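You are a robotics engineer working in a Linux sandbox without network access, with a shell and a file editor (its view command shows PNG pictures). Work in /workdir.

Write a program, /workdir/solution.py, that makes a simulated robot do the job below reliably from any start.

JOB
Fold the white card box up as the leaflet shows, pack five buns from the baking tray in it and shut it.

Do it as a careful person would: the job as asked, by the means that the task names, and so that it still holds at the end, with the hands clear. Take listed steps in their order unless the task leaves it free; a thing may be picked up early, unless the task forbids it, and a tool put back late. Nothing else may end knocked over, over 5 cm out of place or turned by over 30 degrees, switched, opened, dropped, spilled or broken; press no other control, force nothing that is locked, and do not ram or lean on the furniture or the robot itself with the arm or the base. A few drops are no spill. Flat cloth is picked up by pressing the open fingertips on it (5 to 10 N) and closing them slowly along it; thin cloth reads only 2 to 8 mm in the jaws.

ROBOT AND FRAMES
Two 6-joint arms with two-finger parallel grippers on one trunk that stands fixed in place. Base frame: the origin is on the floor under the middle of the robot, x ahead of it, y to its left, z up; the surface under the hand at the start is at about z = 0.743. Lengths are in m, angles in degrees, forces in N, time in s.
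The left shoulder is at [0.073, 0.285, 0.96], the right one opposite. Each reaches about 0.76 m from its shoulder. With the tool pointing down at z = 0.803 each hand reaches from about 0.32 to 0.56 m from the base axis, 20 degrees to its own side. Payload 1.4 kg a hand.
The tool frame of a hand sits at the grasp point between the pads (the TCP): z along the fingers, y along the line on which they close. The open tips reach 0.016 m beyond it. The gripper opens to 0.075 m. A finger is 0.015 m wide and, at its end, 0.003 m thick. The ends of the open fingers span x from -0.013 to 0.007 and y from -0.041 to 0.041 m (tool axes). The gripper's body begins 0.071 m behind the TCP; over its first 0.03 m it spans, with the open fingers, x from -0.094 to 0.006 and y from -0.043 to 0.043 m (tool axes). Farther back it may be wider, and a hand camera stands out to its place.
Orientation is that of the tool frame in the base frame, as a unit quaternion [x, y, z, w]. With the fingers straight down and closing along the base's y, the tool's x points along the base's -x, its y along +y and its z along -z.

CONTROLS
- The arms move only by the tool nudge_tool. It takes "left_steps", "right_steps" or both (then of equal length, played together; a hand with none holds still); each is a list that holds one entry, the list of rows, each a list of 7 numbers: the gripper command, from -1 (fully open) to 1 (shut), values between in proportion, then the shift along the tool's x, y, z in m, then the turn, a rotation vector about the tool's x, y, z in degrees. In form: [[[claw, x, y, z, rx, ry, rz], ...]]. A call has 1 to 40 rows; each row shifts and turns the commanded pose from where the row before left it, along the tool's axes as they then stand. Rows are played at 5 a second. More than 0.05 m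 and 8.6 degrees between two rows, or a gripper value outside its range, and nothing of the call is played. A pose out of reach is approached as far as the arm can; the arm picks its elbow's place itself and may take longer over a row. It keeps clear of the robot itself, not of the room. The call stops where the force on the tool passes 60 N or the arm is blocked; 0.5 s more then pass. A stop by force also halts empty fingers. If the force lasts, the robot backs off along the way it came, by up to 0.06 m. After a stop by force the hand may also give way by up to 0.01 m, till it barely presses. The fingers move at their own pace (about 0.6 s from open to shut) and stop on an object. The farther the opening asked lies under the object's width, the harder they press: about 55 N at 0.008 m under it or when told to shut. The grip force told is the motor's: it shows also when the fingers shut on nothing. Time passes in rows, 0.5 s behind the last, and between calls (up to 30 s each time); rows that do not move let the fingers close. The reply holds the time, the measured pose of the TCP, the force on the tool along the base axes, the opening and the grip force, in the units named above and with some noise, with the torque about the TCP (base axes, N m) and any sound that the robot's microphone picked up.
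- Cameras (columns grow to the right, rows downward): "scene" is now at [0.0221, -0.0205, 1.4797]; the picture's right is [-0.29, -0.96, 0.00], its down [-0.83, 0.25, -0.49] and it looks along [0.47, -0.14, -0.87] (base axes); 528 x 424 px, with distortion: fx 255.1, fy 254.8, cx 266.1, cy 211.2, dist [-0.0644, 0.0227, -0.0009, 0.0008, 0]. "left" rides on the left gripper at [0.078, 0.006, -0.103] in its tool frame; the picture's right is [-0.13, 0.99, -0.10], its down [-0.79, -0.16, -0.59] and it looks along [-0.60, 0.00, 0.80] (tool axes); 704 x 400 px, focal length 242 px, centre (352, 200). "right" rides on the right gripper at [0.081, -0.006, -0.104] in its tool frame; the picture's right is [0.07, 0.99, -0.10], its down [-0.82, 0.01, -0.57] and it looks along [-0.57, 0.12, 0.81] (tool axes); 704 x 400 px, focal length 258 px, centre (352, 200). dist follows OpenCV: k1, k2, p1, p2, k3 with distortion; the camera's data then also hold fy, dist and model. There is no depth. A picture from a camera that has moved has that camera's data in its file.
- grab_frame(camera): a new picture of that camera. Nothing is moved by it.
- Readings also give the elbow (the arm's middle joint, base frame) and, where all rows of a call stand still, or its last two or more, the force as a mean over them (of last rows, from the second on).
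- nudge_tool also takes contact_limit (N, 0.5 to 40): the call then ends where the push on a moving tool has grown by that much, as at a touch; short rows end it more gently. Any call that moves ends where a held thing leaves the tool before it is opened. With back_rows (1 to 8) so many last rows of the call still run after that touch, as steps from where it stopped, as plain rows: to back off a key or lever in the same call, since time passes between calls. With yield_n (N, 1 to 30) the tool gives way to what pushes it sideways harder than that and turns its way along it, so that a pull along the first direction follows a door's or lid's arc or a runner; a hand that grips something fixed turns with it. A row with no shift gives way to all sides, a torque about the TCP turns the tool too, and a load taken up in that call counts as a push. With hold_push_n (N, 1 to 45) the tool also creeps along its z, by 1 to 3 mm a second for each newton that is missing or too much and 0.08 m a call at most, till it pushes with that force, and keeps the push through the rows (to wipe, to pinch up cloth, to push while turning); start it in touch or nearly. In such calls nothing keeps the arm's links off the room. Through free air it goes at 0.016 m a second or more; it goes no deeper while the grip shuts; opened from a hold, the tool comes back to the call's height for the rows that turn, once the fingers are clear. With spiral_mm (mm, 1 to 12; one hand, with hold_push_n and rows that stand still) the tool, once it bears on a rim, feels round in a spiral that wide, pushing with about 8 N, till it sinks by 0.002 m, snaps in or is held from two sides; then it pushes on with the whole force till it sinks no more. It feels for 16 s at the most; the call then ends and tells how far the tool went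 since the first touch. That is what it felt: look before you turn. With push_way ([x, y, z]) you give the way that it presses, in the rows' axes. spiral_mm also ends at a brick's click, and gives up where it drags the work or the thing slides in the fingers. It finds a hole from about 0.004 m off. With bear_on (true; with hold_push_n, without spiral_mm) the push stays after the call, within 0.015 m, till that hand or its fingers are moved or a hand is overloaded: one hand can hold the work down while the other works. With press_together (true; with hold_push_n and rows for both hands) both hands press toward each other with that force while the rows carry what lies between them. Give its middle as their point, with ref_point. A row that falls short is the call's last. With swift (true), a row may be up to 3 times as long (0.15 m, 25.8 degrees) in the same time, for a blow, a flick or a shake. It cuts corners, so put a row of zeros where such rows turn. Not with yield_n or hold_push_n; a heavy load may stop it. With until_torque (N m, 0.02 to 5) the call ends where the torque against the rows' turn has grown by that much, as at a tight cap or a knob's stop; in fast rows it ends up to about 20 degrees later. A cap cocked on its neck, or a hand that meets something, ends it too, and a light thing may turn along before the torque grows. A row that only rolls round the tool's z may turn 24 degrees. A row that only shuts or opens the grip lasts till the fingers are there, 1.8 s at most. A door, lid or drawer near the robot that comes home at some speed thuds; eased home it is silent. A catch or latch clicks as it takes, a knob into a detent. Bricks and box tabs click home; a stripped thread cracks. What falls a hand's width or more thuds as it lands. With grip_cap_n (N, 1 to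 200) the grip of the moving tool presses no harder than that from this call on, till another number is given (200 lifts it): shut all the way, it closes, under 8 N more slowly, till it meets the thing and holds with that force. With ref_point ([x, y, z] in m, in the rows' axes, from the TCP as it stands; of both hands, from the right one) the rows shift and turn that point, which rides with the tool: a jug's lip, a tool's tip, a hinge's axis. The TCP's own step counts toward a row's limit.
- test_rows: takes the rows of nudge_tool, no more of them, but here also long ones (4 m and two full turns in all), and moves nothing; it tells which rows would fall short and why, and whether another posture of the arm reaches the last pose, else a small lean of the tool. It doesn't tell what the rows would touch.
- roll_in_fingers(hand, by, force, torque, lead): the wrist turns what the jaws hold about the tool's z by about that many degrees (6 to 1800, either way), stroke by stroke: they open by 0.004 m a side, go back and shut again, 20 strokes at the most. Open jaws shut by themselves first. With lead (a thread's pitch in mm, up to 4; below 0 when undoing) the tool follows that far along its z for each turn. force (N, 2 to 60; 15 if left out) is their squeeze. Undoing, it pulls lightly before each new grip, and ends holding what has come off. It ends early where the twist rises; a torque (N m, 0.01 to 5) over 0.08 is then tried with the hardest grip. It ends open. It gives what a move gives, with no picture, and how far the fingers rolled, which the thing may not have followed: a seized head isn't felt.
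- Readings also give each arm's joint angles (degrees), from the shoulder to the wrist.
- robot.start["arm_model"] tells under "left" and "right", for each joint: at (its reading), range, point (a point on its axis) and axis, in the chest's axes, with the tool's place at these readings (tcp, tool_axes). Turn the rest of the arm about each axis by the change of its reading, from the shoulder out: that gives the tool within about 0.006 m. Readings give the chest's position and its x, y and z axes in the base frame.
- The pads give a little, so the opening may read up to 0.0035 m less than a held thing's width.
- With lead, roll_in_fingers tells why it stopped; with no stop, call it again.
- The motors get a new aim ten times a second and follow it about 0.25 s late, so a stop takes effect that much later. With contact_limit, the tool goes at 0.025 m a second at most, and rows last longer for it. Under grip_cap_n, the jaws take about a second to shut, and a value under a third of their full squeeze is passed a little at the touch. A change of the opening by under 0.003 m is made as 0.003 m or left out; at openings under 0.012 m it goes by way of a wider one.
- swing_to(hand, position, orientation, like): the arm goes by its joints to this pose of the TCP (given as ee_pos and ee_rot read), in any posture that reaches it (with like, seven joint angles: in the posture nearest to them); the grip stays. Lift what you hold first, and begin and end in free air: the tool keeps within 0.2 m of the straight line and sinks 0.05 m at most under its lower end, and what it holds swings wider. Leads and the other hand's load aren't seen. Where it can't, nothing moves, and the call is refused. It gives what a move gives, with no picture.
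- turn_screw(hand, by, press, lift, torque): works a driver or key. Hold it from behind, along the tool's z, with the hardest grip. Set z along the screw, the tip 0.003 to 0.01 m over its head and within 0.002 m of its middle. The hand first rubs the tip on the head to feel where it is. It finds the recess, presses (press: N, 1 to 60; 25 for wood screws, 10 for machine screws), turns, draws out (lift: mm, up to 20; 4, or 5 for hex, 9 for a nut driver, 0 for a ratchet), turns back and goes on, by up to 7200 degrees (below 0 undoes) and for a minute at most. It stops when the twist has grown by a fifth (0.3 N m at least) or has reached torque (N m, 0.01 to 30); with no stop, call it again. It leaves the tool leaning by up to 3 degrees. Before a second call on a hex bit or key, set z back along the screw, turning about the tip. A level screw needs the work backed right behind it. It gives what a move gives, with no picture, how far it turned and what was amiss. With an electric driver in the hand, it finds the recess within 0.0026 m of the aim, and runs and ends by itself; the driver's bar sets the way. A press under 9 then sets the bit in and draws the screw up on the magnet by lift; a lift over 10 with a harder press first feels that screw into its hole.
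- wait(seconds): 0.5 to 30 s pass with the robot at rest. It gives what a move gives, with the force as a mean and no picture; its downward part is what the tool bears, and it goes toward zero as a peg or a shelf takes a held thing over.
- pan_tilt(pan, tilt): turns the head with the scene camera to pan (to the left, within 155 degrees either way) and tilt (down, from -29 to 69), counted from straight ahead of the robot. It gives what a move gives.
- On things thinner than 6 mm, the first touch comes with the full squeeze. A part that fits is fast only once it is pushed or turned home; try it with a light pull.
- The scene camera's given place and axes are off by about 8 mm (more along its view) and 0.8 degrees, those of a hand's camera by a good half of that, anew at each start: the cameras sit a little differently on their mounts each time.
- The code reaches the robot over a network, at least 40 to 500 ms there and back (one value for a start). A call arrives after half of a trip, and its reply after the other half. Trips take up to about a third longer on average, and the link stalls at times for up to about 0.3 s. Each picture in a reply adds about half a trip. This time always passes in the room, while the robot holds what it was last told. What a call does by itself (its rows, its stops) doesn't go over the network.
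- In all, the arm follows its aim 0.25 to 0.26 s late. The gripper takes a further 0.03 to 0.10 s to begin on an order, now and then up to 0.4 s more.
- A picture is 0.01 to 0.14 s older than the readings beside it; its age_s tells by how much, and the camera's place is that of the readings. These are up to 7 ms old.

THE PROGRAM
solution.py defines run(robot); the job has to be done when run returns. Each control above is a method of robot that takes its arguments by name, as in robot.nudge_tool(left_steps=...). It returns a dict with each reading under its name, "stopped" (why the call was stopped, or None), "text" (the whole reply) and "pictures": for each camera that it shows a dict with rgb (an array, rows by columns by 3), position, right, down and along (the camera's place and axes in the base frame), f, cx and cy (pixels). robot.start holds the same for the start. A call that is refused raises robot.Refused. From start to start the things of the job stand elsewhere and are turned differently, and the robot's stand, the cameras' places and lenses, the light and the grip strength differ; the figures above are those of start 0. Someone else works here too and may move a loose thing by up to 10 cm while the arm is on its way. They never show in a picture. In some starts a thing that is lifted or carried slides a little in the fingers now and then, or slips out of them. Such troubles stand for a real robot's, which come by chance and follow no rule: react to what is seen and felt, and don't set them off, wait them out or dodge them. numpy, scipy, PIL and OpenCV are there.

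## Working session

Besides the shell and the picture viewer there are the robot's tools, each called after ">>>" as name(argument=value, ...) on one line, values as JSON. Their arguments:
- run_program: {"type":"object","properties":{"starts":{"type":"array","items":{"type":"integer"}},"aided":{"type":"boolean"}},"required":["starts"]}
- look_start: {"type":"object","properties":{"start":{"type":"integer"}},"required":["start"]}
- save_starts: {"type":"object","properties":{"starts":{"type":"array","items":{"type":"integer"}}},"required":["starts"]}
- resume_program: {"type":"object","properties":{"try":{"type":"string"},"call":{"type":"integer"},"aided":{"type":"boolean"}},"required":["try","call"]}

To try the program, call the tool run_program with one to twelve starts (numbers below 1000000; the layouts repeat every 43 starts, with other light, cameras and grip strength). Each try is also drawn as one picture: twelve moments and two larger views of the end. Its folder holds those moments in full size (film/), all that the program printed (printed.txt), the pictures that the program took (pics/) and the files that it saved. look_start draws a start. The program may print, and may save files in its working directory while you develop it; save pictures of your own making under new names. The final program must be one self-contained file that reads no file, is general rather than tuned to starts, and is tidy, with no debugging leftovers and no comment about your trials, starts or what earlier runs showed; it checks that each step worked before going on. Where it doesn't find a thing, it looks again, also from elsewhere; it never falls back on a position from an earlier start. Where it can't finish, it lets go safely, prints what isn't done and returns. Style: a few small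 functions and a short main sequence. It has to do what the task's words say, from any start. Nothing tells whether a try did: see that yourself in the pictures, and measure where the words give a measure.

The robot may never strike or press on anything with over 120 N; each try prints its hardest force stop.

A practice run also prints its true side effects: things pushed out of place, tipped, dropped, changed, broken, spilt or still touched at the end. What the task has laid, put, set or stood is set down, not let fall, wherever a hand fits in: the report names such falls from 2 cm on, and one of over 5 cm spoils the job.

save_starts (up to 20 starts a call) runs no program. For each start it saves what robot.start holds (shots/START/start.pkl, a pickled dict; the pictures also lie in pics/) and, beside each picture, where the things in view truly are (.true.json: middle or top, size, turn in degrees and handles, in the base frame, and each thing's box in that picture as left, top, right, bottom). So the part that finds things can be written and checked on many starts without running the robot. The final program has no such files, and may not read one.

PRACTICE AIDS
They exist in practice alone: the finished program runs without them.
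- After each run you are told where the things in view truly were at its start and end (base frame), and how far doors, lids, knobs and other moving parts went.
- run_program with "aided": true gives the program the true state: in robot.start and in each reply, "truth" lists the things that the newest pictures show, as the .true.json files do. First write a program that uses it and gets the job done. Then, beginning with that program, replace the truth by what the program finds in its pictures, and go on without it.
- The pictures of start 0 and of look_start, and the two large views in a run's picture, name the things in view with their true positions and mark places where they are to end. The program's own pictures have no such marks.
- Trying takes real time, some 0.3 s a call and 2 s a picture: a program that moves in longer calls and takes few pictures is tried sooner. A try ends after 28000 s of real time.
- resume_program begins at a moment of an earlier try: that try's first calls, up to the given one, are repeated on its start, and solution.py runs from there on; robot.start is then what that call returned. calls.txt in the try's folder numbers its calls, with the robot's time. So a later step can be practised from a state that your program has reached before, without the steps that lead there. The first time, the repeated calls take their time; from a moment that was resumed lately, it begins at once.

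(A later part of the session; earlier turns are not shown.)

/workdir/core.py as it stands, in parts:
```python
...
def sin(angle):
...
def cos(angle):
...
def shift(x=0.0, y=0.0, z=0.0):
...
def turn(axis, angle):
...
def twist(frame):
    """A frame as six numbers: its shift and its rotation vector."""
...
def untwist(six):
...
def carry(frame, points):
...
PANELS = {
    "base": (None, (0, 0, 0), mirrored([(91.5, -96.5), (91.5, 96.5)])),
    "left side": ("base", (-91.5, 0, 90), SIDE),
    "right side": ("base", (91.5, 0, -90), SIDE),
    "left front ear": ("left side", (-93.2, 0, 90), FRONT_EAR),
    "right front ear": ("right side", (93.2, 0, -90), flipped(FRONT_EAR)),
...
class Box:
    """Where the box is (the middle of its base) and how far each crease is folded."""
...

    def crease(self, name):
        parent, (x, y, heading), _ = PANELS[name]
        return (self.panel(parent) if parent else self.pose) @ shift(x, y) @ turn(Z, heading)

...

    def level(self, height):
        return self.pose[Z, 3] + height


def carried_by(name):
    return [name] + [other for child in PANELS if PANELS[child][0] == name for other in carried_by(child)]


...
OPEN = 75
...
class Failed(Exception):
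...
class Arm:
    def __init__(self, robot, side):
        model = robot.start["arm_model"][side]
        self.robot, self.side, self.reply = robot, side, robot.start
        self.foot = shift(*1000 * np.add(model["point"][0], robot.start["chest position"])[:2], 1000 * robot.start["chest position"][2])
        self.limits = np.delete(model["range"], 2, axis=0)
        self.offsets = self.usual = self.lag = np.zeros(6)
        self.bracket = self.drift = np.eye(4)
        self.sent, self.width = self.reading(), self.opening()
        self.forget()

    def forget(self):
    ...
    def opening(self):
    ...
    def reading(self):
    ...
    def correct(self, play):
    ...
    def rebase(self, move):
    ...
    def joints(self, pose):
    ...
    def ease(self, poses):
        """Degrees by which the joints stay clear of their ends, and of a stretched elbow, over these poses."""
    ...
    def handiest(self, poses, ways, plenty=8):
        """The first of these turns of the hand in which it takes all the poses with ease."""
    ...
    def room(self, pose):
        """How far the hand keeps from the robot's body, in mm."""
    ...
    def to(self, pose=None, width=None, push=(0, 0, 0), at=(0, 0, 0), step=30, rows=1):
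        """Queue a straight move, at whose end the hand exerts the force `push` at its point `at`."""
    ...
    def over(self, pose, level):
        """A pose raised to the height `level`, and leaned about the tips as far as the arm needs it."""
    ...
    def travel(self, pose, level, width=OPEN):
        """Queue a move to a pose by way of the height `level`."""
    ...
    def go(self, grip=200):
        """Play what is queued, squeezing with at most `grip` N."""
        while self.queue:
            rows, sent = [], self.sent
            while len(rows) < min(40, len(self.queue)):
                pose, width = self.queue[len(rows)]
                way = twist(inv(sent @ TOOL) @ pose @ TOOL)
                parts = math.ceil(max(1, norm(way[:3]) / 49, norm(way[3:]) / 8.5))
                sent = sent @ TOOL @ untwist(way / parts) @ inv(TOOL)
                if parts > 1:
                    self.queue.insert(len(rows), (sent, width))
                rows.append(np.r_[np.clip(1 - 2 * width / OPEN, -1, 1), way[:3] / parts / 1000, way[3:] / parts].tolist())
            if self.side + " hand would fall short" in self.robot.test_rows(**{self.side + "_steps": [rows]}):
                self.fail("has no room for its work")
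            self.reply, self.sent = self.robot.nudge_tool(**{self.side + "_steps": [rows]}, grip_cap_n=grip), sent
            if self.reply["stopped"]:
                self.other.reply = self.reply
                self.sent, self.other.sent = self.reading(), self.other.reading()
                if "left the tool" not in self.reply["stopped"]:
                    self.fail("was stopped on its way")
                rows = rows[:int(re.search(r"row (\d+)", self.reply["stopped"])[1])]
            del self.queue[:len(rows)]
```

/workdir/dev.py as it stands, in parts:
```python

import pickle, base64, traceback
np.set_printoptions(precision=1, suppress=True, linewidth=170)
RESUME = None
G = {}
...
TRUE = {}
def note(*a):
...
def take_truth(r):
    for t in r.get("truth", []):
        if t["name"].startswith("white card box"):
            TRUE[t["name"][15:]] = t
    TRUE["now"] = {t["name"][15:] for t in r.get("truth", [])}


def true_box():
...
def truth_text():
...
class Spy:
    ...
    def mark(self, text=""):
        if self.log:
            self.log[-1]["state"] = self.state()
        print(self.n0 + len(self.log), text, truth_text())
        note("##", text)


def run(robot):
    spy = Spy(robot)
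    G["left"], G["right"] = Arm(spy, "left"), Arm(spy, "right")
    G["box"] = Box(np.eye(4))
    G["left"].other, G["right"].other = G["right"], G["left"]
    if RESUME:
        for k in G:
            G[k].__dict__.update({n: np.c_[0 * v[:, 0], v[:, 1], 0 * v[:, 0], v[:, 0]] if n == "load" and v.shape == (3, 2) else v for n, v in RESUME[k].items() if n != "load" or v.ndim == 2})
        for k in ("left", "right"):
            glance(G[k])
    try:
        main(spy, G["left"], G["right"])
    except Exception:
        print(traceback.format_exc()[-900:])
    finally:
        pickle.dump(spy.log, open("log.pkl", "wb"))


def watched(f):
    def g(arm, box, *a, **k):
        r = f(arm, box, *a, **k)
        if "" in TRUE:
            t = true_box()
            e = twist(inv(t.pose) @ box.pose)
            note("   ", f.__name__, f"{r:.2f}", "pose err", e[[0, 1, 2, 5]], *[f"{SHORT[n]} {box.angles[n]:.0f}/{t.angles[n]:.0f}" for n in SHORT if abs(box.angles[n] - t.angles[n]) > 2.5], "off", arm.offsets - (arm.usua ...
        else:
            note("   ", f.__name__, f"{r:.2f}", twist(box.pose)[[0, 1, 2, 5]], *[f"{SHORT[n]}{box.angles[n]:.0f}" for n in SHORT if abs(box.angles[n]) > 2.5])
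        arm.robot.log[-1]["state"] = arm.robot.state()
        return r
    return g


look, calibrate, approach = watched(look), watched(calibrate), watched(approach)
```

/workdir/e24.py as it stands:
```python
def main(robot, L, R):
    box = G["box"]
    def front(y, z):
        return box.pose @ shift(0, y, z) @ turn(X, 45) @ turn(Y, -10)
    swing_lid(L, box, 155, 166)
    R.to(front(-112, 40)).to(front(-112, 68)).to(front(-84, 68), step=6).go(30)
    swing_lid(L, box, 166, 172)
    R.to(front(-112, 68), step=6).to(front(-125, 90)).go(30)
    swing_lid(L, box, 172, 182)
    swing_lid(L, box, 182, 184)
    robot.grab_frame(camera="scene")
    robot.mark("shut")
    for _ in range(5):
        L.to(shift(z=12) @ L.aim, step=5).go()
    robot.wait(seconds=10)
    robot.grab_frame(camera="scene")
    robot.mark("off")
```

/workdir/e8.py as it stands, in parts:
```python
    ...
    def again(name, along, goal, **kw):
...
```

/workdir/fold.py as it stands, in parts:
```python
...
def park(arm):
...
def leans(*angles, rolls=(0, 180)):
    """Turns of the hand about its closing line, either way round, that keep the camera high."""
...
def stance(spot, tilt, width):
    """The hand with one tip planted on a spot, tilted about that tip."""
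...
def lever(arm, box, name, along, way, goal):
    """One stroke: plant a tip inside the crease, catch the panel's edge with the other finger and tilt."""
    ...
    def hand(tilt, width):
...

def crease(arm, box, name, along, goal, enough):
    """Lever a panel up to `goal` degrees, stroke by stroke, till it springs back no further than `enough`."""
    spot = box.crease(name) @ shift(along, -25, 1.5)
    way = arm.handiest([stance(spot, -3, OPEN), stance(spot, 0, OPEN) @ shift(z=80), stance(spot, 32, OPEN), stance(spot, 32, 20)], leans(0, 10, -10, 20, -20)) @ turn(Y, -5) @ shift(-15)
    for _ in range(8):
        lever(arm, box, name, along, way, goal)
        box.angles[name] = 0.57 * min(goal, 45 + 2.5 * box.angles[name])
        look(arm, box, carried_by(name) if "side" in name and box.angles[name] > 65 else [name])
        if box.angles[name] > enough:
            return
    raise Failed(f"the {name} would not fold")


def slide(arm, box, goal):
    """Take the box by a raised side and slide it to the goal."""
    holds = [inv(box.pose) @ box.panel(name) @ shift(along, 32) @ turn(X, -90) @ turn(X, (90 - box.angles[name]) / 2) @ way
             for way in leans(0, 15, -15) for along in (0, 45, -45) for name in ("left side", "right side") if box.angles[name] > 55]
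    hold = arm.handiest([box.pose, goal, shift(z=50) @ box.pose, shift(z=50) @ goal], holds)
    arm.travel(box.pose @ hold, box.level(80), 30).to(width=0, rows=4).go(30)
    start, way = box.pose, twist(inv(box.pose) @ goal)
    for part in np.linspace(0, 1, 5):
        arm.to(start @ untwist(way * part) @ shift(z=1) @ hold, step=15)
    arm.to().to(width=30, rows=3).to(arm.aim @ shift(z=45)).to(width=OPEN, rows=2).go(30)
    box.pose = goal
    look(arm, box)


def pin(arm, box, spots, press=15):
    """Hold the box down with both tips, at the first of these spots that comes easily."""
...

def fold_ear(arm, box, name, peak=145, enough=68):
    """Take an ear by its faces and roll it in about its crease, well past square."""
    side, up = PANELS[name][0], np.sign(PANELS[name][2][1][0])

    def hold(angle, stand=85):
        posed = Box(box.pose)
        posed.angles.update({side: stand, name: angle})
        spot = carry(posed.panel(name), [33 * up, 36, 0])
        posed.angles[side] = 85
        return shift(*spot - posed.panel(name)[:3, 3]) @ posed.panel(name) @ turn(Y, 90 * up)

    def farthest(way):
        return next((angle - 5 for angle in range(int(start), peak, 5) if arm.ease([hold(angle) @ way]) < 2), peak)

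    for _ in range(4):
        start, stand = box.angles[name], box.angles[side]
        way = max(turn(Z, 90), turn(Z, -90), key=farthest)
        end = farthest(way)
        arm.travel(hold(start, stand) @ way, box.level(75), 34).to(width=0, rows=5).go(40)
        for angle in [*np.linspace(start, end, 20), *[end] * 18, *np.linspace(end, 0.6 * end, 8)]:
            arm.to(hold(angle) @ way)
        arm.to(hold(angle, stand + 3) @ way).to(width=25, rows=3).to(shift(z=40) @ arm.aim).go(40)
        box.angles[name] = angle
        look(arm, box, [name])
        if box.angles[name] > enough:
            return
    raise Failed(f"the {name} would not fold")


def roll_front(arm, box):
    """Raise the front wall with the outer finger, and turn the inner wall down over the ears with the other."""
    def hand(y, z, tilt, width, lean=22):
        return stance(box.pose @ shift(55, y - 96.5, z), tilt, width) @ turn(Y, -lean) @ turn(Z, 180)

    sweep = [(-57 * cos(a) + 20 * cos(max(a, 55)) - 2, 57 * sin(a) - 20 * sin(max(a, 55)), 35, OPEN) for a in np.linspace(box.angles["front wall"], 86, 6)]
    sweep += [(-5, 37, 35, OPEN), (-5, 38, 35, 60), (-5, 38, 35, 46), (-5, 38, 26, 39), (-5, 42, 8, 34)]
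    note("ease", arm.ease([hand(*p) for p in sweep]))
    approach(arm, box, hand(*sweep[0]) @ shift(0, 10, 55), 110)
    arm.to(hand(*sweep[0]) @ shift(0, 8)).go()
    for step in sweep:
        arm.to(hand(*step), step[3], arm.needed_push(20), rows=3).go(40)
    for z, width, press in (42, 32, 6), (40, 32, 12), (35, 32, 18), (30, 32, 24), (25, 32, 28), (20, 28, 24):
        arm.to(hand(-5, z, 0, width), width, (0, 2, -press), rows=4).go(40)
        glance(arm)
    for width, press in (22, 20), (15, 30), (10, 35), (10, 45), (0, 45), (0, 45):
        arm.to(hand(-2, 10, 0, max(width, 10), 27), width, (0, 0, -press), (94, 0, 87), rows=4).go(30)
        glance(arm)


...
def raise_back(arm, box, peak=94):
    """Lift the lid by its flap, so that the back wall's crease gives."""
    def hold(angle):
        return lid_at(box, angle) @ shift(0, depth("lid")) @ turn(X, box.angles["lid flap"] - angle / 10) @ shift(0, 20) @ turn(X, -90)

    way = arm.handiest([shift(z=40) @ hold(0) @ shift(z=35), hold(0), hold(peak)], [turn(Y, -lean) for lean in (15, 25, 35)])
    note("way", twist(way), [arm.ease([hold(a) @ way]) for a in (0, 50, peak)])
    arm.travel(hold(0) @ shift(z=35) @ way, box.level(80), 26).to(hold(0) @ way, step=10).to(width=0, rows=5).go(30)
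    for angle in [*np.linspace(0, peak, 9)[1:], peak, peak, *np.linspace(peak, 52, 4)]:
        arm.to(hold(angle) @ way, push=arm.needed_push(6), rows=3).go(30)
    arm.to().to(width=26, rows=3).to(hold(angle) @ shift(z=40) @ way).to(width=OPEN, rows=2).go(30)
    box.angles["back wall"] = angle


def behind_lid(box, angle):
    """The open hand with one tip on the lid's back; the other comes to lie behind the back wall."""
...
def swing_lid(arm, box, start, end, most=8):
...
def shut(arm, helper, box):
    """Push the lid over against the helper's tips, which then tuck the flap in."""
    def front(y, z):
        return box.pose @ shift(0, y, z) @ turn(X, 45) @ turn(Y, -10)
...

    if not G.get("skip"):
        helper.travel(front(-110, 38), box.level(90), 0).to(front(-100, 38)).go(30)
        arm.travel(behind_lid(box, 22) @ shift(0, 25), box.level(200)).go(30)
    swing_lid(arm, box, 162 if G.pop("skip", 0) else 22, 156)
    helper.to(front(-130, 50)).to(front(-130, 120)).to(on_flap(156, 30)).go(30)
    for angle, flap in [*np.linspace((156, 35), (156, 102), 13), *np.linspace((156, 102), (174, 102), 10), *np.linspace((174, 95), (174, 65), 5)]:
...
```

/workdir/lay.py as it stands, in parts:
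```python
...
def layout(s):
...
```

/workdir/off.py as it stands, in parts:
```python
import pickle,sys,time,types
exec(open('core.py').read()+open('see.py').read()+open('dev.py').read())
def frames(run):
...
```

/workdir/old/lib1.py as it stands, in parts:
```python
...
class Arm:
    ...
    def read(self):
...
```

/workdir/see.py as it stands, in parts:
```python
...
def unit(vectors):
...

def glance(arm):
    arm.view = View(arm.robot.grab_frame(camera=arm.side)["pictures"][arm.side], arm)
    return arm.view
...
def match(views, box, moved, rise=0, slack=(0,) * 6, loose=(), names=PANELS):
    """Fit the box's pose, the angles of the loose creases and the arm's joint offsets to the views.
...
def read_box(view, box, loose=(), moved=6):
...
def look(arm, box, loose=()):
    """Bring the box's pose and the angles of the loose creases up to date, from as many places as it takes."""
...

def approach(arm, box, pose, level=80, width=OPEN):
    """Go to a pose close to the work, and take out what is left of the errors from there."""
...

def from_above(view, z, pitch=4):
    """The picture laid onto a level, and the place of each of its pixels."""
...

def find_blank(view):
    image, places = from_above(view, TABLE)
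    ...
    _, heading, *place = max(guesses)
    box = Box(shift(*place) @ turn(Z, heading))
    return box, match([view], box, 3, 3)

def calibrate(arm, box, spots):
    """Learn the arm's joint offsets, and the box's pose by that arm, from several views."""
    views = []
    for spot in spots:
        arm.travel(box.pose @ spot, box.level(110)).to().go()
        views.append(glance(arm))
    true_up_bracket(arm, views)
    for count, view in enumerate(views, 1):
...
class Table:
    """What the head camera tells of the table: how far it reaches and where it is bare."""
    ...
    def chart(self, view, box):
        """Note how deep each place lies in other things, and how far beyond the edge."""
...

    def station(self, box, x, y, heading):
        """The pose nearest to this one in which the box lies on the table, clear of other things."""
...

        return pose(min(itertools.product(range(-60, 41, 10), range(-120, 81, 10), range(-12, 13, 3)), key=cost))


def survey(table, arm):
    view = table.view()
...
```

```bash
cd /workdir && mkdir -p old/v3 && cp core.py see.py fold.py buns.py dev.py mk.py old/v3/ && mv e[0-9]*.py t[0-9].py t1[0-4].py fold[0-2].py old/ && python3 - <<'EOF'
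import re
def sub(f,a,b,n=1):
    s=open(f).read(); assert a in s,(f,a); open(f,'w').write(s.replace(a,b) if n==0 else s.replace(a,b,n))
# ---- core
sub('core.py','''        self.sent, self.width = self.reading(), self.opening()
''','''        self.sent, self.width, self.clicked = self.reading(), self.opening(), False
''')
sub('core.py','''            if self.reply["stopped"]:
''','''            self.clicked |= "click" in self.reply["text"]
            if self.reply["stopped"]:
''')
sub('core.py','''    def level(self, height):
        return self.pose[Z, 3] + height
''','''    def level(self, height):
        return self.pose[Z, 3] + height

    def is_at(self, pose, within):
        off = twist(inv(self.pose) @ pose)
        return norm(off[:2]) < within and abs(off[5]) < within / 3
''')
# ---- see
s=open('see.py').read()
a=s.index('def approach');b=s.index('def from_above')
s=s[:a]+'''def approach(arm, box, pose, level=80, width=OPEN, grip=200):
    """Go to a pose close to the box, follow if that has moved, and take out what is left of the errors."""
    spot = inv(box.pose) @ pose
    for _ in range(3):
        arm.travel(box.pose @ spot, box.level(level), width).to().go(grip)
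        before, view = box.pose, glance(arm)
        for moved in (6, 45):
            share = read_box(view, box, moved=moved)
            if share > 0.45:
                arm.correct(view.play)
                break
            box.pose, view.play = before, np.zeros(6)
        if box.is_at(before, 12):
            return share
    raise Failed("the box does not stay in its place")


'''+s[b:]
a=s.index('def survey')
s=s[:a].rstrip()+'\n'
s=s.replace('def find_blank(view):','def find_blank(view, box):').replace('''    box = Box(shift(*place) @ turn(Z, heading))
    return box, match([view], box, 3, 3)''','''    box.pose = shift(*place) @ turn(Z, heading)
    return match([view], box, 3, 3)''')
s=s.replace('''    views = []
    for spot in spots:
        arm.travel(box.pose @ spot, box.level(110)).to().go()
        views.append(glance(arm))
''','''    views, arm.usual = [], np.zeros(6)
    for spot in spots:
        arm.travel(shift(*box.pose[:3, 3]) @ spot, box.level(110)).to().go()
        views.append(glance(arm))
''')
s=s.replace('def station(self, box, x, y, heading):','def station(self, box, x, y, heading, swing=12):').replace('range(-12, 13, 3)','range(-swing, swing + 1, 3)')
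open('see.py','w').write(s)
# ---- fold
s=open('fold.py').read()
a=s.index('def crease');b=s.index('def slide')
s=s[:a]+'''def crease(arm, box, name, along, goal, enough):
    """Lever a panel up to `goal` degrees, stroke by stroke, till it springs back no further than `enough`."""
    for _ in range(9):
        if box.angles[name] > enough:
            return
        spot = box.crease(name) @ shift(along, -25, 1.5)
        poses = [stance(spot, -3, OPEN), stance(spot, 0, OPEN) @ shift(z=80), stance(spot, 32, OPEN), stance(spot, 32, 20)]
        lever(arm, box, name, along, arm.handiest(poses, [way @ turn(Y, -5) @ shift(-15) for way in leans(0, 10, -10, 20, -20)]), goal)
        box.angles[name] = 0.57 * min(goal, 45 + 2.5 * box.angles[name])
        look(arm, box, carried_by(name) if "side" in name and box.angles[name] > 65 else [name])
    raise Failed(f"the {name} would not fold")


'''+s[b:]
s=s.replace('''    """Take the box by a raised side and slide it to the goal."""
''','''    """Take the box by a raised side and slide it to the goal."""
    if box.is_at(goal, 15):
        return
''').replace('''    box.pose = goal
    look(arm, box)
''','''    box.pose = goal
    look(arm, box)
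    if not box.is_at(goal, 30):
        raise Failed("the box did not come along")
''')
s=s.replace('def fold_ear(arm, box, name, peak=145, enough=68):','def fold_ear(arm, box, name, peak, enough=68):').replace('[33 * up, 36, 0]','[33 * up, 40, 0]')
s=s.replace('''    for _ in range(4):
        start, stand''','''    for _ in range(5):
        if box.angles[name] > enough:
            return
        start, stand''').replace('''        look(arm, box, [name])
        if box.angles[name] > enough:
            return
''','''        look(arm, box, [name])
''')
s=s.replace('''    note("ease", arm.ease([hand(*p) for p in sweep]))
''','').replace('''        glance(arm)
''','').replace('''    note("way", twist(way), [arm.ease([hold(a) @ way]) for a in (0, 50, peak)])
''','')
s=s.replace('''(94, 0, 87), rows=4).go(30)
''','''(94, 0, 87), rows=4).go(30)
    arm.to().to(width=25, rows=3).to(shift(z=60) @ arm.aim).go()
''')
s=s.replace('''    box.angles["back wall"] = angle
''','''    box.angles.update({"back wall": 32, "lid": 8})
''')
s=s.replace('''    if not G.get("skip"):
        helper.travel(front(-110, 38), box.level(90), 0).to(front(-100, 38)).go(30)
        arm.travel(behind_lid(box, 22) @ shift(0, 25), box.level(200)).go(30)
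    swing_lid(arm, box, 162 if G.pop("skip", 0) else 22, 156)
''','''    helper.travel(front(-110, 38), box.level(90), 0).to(front(-100, 38)).go(30)
    arm.travel(behind_lid(box, 22) @ shift(0, 25), box.level(200)).go(30)
    swing_lid(arm, box, 22, 156)
''')
s+='''    arm.to(shift(z=60) @ arm.aim, step=5).go()
'''
open('fold.py','w').write(s)
EOF
cat > buns.py <<'EOF'


# ---------------------------------------------------------------- the buns

SEATS = [(37, 55), (-37, 55), (0, 5), (37, -45), (-37, -45)]
GENTLE = 3.5  # N
TIPS = 8  # height of the fingertips on a bun


def find_buns(view, box):
    """The middles of round patches of a bun's size that are pinker than what is around them; the clearest first."""
    image, places = from_above(view, box.level(15), 2)
    red, green, blue = np.log(np.float32(image) + 20).transpose(2, 0, 1)
    pink = cv2.GaussianBlur(red + 0.7 * blue - 1.7 * green, (0, 0), 1)

    def ring(radius):
        return np.sort([np.roll(pink, (round(radius / 2 * cos(a)), round(radius / 2 * sin(a))), (0, 1)) for a in range(0, 360, 18)], axis=0)

    inside, around = ring(17), ring(33)
    scores = cv2.GaussianBlur(inside[2] - around[13], (0, 0), 2) * (places[..., X] < 780) * (places[..., Y] < box.pose[Y, 3] + 170)
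    peaks = np.argwhere((scores == cv2.dilate(scores, np.ones((29, 29)))) & (scores > 0.07) & (inside[10] > 0.15))
    return [places[i, j] for i, j in sorted(peaks, key=lambda peak: -scores[tuple(peak)])][:len(SEATS)]


def beyond_walls(box, points):
    return abs(carry(inv(box.pose), points)[..., :2]).max(-1) - 91


def hand_on(arm, box, place, width, others, yaws, lean, rise):
    """The pose on a bun in this place that is within reach, keeps the fingers clear of the walls
    and the other buns, and leans about as much as asked."""
    parts = [(x, side * (width / 2 + 3 + 0.36 * z), z) for side in (-1, 1) for z in (0, 20, 45) for x in (-9, 8 + 0.8 * z)]

    def pose(way):
        return shift(*place[:2], box.level(TIPS)) @ turn(Z, way[0]) @ turn(Y, -way[1]) @ shift(-2)

    def worth(way):
        fingers = carry(pose(way), parts)
        gaps = [6, (np.sign(beyond_walls(box, place)) * beyond_walls(box, fingers)).min(), *(norm(fingers - bun, axis=1).min() - 27 for bun in others)]
        reach = min(3, arm.ease([pose(way), shift(z=rise) @ pose(way)]), arm.room(pose(way)) / 3)
        return min(gaps) + 4 * reach - abs(way[1] - lean) / 6 - abs(arm.joints(pose(way))[5]) / 60

    return pose(max(itertools.product(yaws, range(0, 41, 4)), key=worth))


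def take_bun(arm, box, bun, lean):
    """Close the fingers gently on the bun that is nearest to this place."""
    others = []
    for _ in range(4):
        hold = hand_on(arm, box, bun, 68, others, range(-180, 180, 10), lean, 65)
        arm.travel(shift(z=60) @ hold, box.level(110)).to().go()
        buns = sorted(find_buns(glance(arm), box), key=lambda other: norm(other - bun))
        if not buns:
            raise Failed("a bun is not where it was")
        settled = norm(buns[0] - bun) < 6 and (others or not buns[1:])
        bun, others = buns[0], buns[1:]
        if settled:
            break
    hold = shift(*(bun - carry(hold, [2, 0, 0]))[:2]) @ hold
    arm.to(shift(z=40) @ hold, 68, rows=3).to(hold, step=8).to(rows=2).to(width=0, rows=12).go(GENTLE)
    return hold


def move_bun(arm, box, bun, seat, seated):
    inside = beyond_walls(box, bun) < 0
    hold, rise = take_bun(arm, box, bun, 4 if inside else 20), 35 if inside else 62
    lean, heading = math.degrees(math.asin(hold[Z, X])), twist(box.pose)[5]
    down = hand_on(arm, box, carry(box.pose, [*seat, 15]), 62, seated, (heading + 90, heading - 90), lean, rise)
    down = inv(box.pose) @ shift(z=25 * abs(down[Z, X] - hold[Z, X])) @ down
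    arm.to(shift(z=12) @ hold, step=4).go(GENTLE)
    if 35 < arm.opening() < 62:
        arm.to(shift(z=rise) @ hold, step=12)
        approach(arm, box, shift(z=rise) @ box.pose @ down, TIPS + rise, 0, GENTLE)
        if arm.opening() > 25:
            arm.to(shift(z=rise) @ box.pose @ down, rows=2).to(box.pose @ down, step=7).to(rows=2).go(GENTLE)
    arm.to(width=max(55, arm.opening() + 10), rows=4).to(arm.aim @ shift(z=30), step=8).to(shift(z=35) @ arm.aim).go(GENTLE)
EOF
cat > job.py <<'EOF'


# ---------------------------------------------------------------- the job

def fetch_the_blank(left, right, box, table):
    """Find the flat box and draw it, under the fingertips, to where both arms reach it."""
    for draws_left in (2, 1, 0):
        view = table.view()
        if find_blank(view, box) < 0.3:
            raise Failed("the flat box is not to be seen")
        table.chart(view, box)
        goal = table.station(box, 410, 230, twist(box.pose)[5], 0)
        if box.is_at(goal, 35) or not draws_left:
            return
        spot = inv(box.pose) @ left.over(shift(*carry(box.pose, [-20, 50, 80])), 0)
        pin(left, box, [shift(z=-79) @ spot], 10)
        left.to(goal @ inv(box.pose) @ left.aim, push=(*3 * unit((goal - box.pose)[:2, 3]), -10), step=10).to().go(30)
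        park(left)


def calibrate_the_left_arm(left, right, box, table):
    seen = box.pose
    calibrate(left, box, [shift(0, 70, 110) @ turn(Z, -90), shift(40, 20, 120) @ turn(Y, -20) @ turn(Z, 70), shift(-70, 120, 130) @ turn(Y, 15)])
    move = shift(*(left.reading() - left.pose())[:3, 3])
    left.rebase(move)
    box.pose = move @ box.pose
    table.drift = box.pose @ inv(seen) @ table.drift


def raise_the_sides(left, right, box, table):
    crease(left, box, "left side", 30, 160, 60)
    slide(left, box, table.station(box, 410, 230, 0))
    crease(left, box, "left side", 30, 160, 80)
    crease(left, box, "right side", -30, 160, 80)


def calibrate_the_right_arm(left, right, box, table):
    known = box.pose
    left.travel(box.pose @ shift(0, 150, 130) @ turn(Z, -90), 0).go()
    calibrate(right, box, [shift(0, -170, 70) @ turn(Z, 80) @ turn(Y, -15), shift(-60, -130, 120) @ turn(X, 15) @ turn(Z, 20), shift(30, -160, 120) @ turn(X, 20) @ turn(Z, 140)])
    right.rebase(known @ inv(box.pose))
    box.pose = known


def fold_the_ears(left, right, box, table):
    slide(left, box, table.station(box, 410, 230, 0))
    for x, lean, names in (65, 3, ("left front ear", "left back ear")), (-65, 12, ("right back ear", "right front ear")):
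        pin(right, box, [shift(x, -183, 1.5) @ turn(Y, -lean) @ turn(X, 23)])
        look(left, box)
        for name in names:
            fold_ear(left, box, name, 145 if "front" in name else 152)
    park(right.to())


def crease_the_front(left, right, box, table):
    slide(left, box, table.station(box, 410, 230, 0))
    crease(left, box, "inner wall", 0, 165, 78)
    crease(left, box, "front wall", 0, 90, 22)


def lock_the_front(left, right, box, table):
    slide(left, box, table.station(box, 400, 200, -25))
    pin(left, box, [shift(0, 10, 1.5) @ turn(X, -28) @ way for way in leans(0, 10, -10)], 30)
    roll_front(right, box)
    park(right)
    left.to().go(30)
    if not right.clicked:
        box.angles["front wall"] = 53
        raise Failed("the tabs did not click home")
    box.angles.update(dict.fromkeys(carried_by("front wall") + ["left side", "right side", "left front ear", "right front ear"], 89))
    look(left, box)


def fold_the_wings_and_the_flap(left, right, box, table):
    slide(left, box, table.station(box, 405, 140, 0))
    crease(left, box, "lid flap", 0, 96, 42)
    crease(left, box, "right lid wing", -100, 165, 84)
    slide(left, box, table.station(box, 430, 140, 0))
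    crease(left, box, "left lid wing", 100, 165, 84)


def raise_the_back_wall(left, right, box, table):
    slide(left, box, table.station(box, 380, 140, -15))
    left.travel(box.pose @ shift(0, 300, 100), box.level(100)).go()
    pin(right, box, [shift(0, -20, 1.5) @ turn(X, 30) @ way for way in leans(0, -10, -20)], 22)
    look(left, box, ["lid flap"])
    raise_back(left, box)
    right.to().go(30)
    park(right)
    park(left)


def pack_the_buns(left, right, box, table):
    """The right hand brings the buns in; the left one passes the first two on to the back."""
    for _ in range(16):
        view = table.view()
        read_box(view, box, ["back wall"], 20)
        buns, seated = find_buns(view, box), []
        for seat in SEATS:
            place = carry(box.pose, [*seat, 15])
            buns.sort(key=lambda bun: norm(bun - place))
            if not buns:
                raise Failed("a bun is not to be seen")
            if norm(buns[0] - place) > 11:
                break
            seated.append(buns.pop(0))
        else:
            return
        arm = left if carry(inv(box.pose), buns[0])[Y] > -90 else right
        move_bun(arm, box, buns[0], seat if arm is left else SEATS[max(2, len(seated))], seated)
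        park(arm)
    raise Failed("the buns do not stay in their places")


def shut_the_lid(left, right, box, table):
    approach(right, box, box.pose @ shift(0, -110, 100) @ turn(Z, 80) @ turn(Y, -15), 100)
    shut(left, right, box)
    box.angles.update({"back wall": 88, "lid": 92, "lid flap": 85})
    park(right)
    look(left, box, ["lid"])
    park(left)
    if box.angles["lid"] < 86:
        raise Failed("the lid sprang open")


STEPS = [fetch_the_blank, calibrate_the_left_arm, raise_the_sides, calibrate_the_right_arm, fold_the_ears, crease_the_front,
         lock_the_front, fold_the_wings_and_the_flap, raise_the_back_wall, pack_the_buns, shut_the_lid]


def let_go(*arms):
    for arm in arms:
        arm.forget()
        with suppress(Failed):
            arm.to(width=min(OPEN, arm.opening() + 20), rows=5).go()
    for arm in arms:
        with suppress(Failed):
            arm.to(arm.over(arm.aim, arm.aim[Z, 3] + 50), step=10).go()
        with suppress(Failed):
            park(arm)


def attempt(step, left, right, box, table):
    """Do a step. If it fails, let go, see anew how the box lies, and try again."""
    for count in range(4):
        try:
            if count and step is not fetch_the_blank:
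                match([table.view()], box, 40)
            if count and STEPS.index(step) in range(2, 9):
                left.travel(shift(*box.pose[:2, 3], box.level(120)) @ shift(-40, 40), 0).go()
                look(left, box, [name for name in PANELS if 0 < box.angles[name] < 80])
            step(left, right, box, table)
            return True
        except (Failed, table.robot.Refused) as trouble:
            print(f"Trying to {step.__name__.replace('_', ' ')}: {trouble}.")
            let_go(right, left)
    return False


def run(robot):
    left, right = Arm(robot, "left"), Arm(robot, "right")
    left.other, right.other = right, left
    box, table = Box(np.eye(4)), Table(robot)
    park(left)
    park(right)
    for done, step in enumerate(STEPS):
        if not attempt(step, left, right, box, table):
            print("Not done:", ", ".join(step.__name__.replace("_", " ") for step in STEPS[done:]))
            return
EOF
python3 - <<'EOF'
s=open('/workdir/dev.py').read()
a=s.index('def run(robot)');b=s.index('def watched')
s=s[:a]+'''def run(robot):
    spy = Spy(robot)
    L, R = G["left"], G["right"] = Arm(spy, "left"), Arm(spy, "right")
    G["box"] = Box(np.eye(4))
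    L.other, R.other = R, L
    table = Table(spy)
    try:
        if RESUME:
            for k in G:
                G[k].__dict__.update(RESUME[k])
            table.__dict__.update(RESUME["table"])
            for k in ("left", "right"):
                glance(G[k])
        else:
            park(L), park(R)
        main(L, R, G["box"], table)
    except Exception:
        print(traceback.format_exc()[-900:])
    finally:
        pickle.dump(spy.log, open("log.pkl", "wb"))
        pickle.dump({k: v for k, v in table.__dict__.items() if k != "robot"}, open("table.pkl", "wb"))


FIRST, LAST = 0, 99


def main(L, R, box, table):
    for k, step in list(enumerate(STEPS))[FIRST:LAST]:
        ok = attempt(step, L, R, box, table)
        L.robot.mark(f"{k} {step.__name__}")
        if not ok:
            return print("NOT DONE", k)


def let_go(*arms, real=let_go):
    note("!! FAILED", sys.exc_info()[1], [f"{f.name}:{f.lineno}" for f in traceback.extract_tb(sys.exc_info()[2]) if f.name != "g"][1:])
    real(*arms)


def find_buns(view, box, real=find_buns):
    buns = real(view, box)
    note("    buns", *[np.round(carry(inv(box.pose), b)[:2]).astype(int) for b in buns], "true", *([np.round(carry(inv(true_box().pose), b)).astype(int) for b in TRUE.get("buns", [])] if "" in TRUE else []))
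    return buns


'''+s[b:]
s=s.replace('import pickle, base64, traceback','import pickle, base64, traceback, sys, zlib')
s=s.replace('''    TRUE["now"] =''','''    TRUE["buns"] = [np.multiply(1000, t["centre"]) for t in r.get("truth", []) if t["name"] == "bun"]
    TRUE["now"] =''')
s=s.replace('''        print(self.n0 + len(self.log), text, truth_text())
        note("##", text)''','''        note("##", text, "call", self.n0 + len(self.log), truth_text())''')
open('/workdir/dev.py','w').write(s)
EOF
cat > mk.py <<'EOF'
# mk.py [extra.py] [first:last] [RUN CALL]
import sys,pickle,base64,zlib
A=sys.argv[1:]
extra=[a for a in A if a.endswith('.py')];span=[a for a in A if ':' in a];rest=[a for a in A if a not in extra+span]
src=''.join(open(f).read() for f in ['core.py','see.py','fold.py','buns.py','job.py']+(['dev.py']+extra if A!=['final'] else []))
if span: src+='\nFIRST,LAST=%s,%s\n'%tuple(span[0].split(':'))
if len(rest)==2:
    log=pickle.load(open(f'runs/{rest[0]}/log.pkl','rb'))
    st=[s for s in (pickle.loads(l['state']) for l in log) if s['n']==int(rest[1])][0]
    st['table']=pickle.load(open(f'runs/{rest[0]}/table.pkl','rb'))
    src+='\nRESUME=pickle.loads(zlib.decompress(base64.b64decode(%r)))\n'%base64.b64encode(zlib.compress(pickle.dumps(st)))
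open('solution.py','w').write(src)
compile(src,'s','exec')
EOF
sed -i "s/exec(open('core.py').read()+open('see.py').read()+open('dev.py').read())/exec(''.join(open(f+'.py').read() for f in 'core see fold buns job dev'.split()))/" off.py
python3 mk.py && wc solution.py && python3 -m pyflakes solution.py 2>&1 | head
```

```text
 1238  7534 59687 solution.py
python3.13: No module named pyflakes
```

```bash
cd /workdir && grep -h -A1 TEST runs/*/notes.txt | tail -4 | cut -c1-330; grep -l "no room" runs/*/printed.txt; cat > dry.py <<'EOF'
exec(''.join(open(f+'.py').read() for f in 'core see fold buns job'.split()))
import pickle,sys,types
from lay import layout
class Fake:
    class Refused(Exception): pass
    def __init__(s,S): s.start=S;s.r=dict(S,stopped=None,text='click');s.t=0;s.n=0
    def test_rows(s,**k): return {'text':''}
    def pan_tilt(s,**k): pass
    def wait(s,**k): return s.r
    def nudge_tool(s,grip_cap_n=0,**k):
        s.r=dict(s.r);s.n+=1
        for key,v in k.items():
            side=key[:-6];T=shift(*s.r[side+'_ee_pos']);T[:3,:3]=Rotation.from_quat(s.r[side+'_ee_rot']).as_matrix()
            for row in v[0]: T=T@untwist(row[1:])
            s.t+=len(v[0])/5+.7
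            s.r[side+'_ee_pos'],s.r[side+'_ee_rot']=T[:3,3],Rotation.from_matrix(T[:3,:3]).as_quat()
            s.r[side+'_gripper_width']=max((1-row[0])/2*.075,.05 if grip_cap_n<5 else .002)
        return s.r
import lay
exec(''.join(open(f+'.py').read() for f in 'core see fold buns job'.split()))
for st in map(int,sys.argv[1:]):
    robot=Fake(pickle.load(open(f'shots/{st}/start.pkl','rb')))
    bs,_,b=layout(st);b=b[0];first=[shift(*np.multiply(1000,b['centre']))@turn(Z,b['yaw'])]
    BUNS=[np.multiply(1000,u['centre']) for u in bs]
    def find_blank(view,box):
        box.pose=first.pop() if first else shift(410,230,box.level(0))@turn(Z,b['yaw']);return 1
    Table.view=lambda s:None;Table.chart=lambda *a:None;Table.station=lambda s,box,x,y,h,*a:shift(x,y,box.level(0))@turn(Z,h)
    glance=lambda arm:types.SimpleNamespace(play=np.zeros(6))
    true_up_bracket=match=read_box=lambda *a,**k:1
    def look(arm,box,loose=()): arm.travel(arm.over(arm.aim,box.level(95)),0).to().go()
    find_buns=lambda view,box:list(BUNS)
    if st==int(sys.argv[1]): real=move_bun
    def move_bun(arm,box,bun,seat,*a):
        real(arm,box,bun,seat,*a);bun[:]=carry(box.pose,[*seat,15])
    run(robot);print(st,round(robot.t),robot.n,end='; ')
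EOF
time python3 dry.py 7 18 28 9 10
```

```text
--
   TEST left hand would fall short: row 2 (row 2: the arm would meet the other arm; short by 0.006 m and 0.0 degrees; no clear posture reaches the last pose from here; it does with the tool turned by [-14.0, 4.0, -2.0] degrees about the base axes)
--
   TEST left hand would fall short: row 19 (row 19: joint 4 at its end (1 is at the shoulder); short by 0.011 m and 5.0 degrees; another posture of the arm reaches the last pose)
runs/036_start7/printed.txt
runs/048_start7/printed.txt
runs/054_start7/printed.txt
runs/056_start7/printed.txt
runs/061_start7/printed.txt
runs/064_start7/printed.txt
7 970 414; 18 981 417; 28 989 418; 9 994 417; 10 983 417; 
real	0m15.957s
user	0m15.997s
sys	0m0.076s
```

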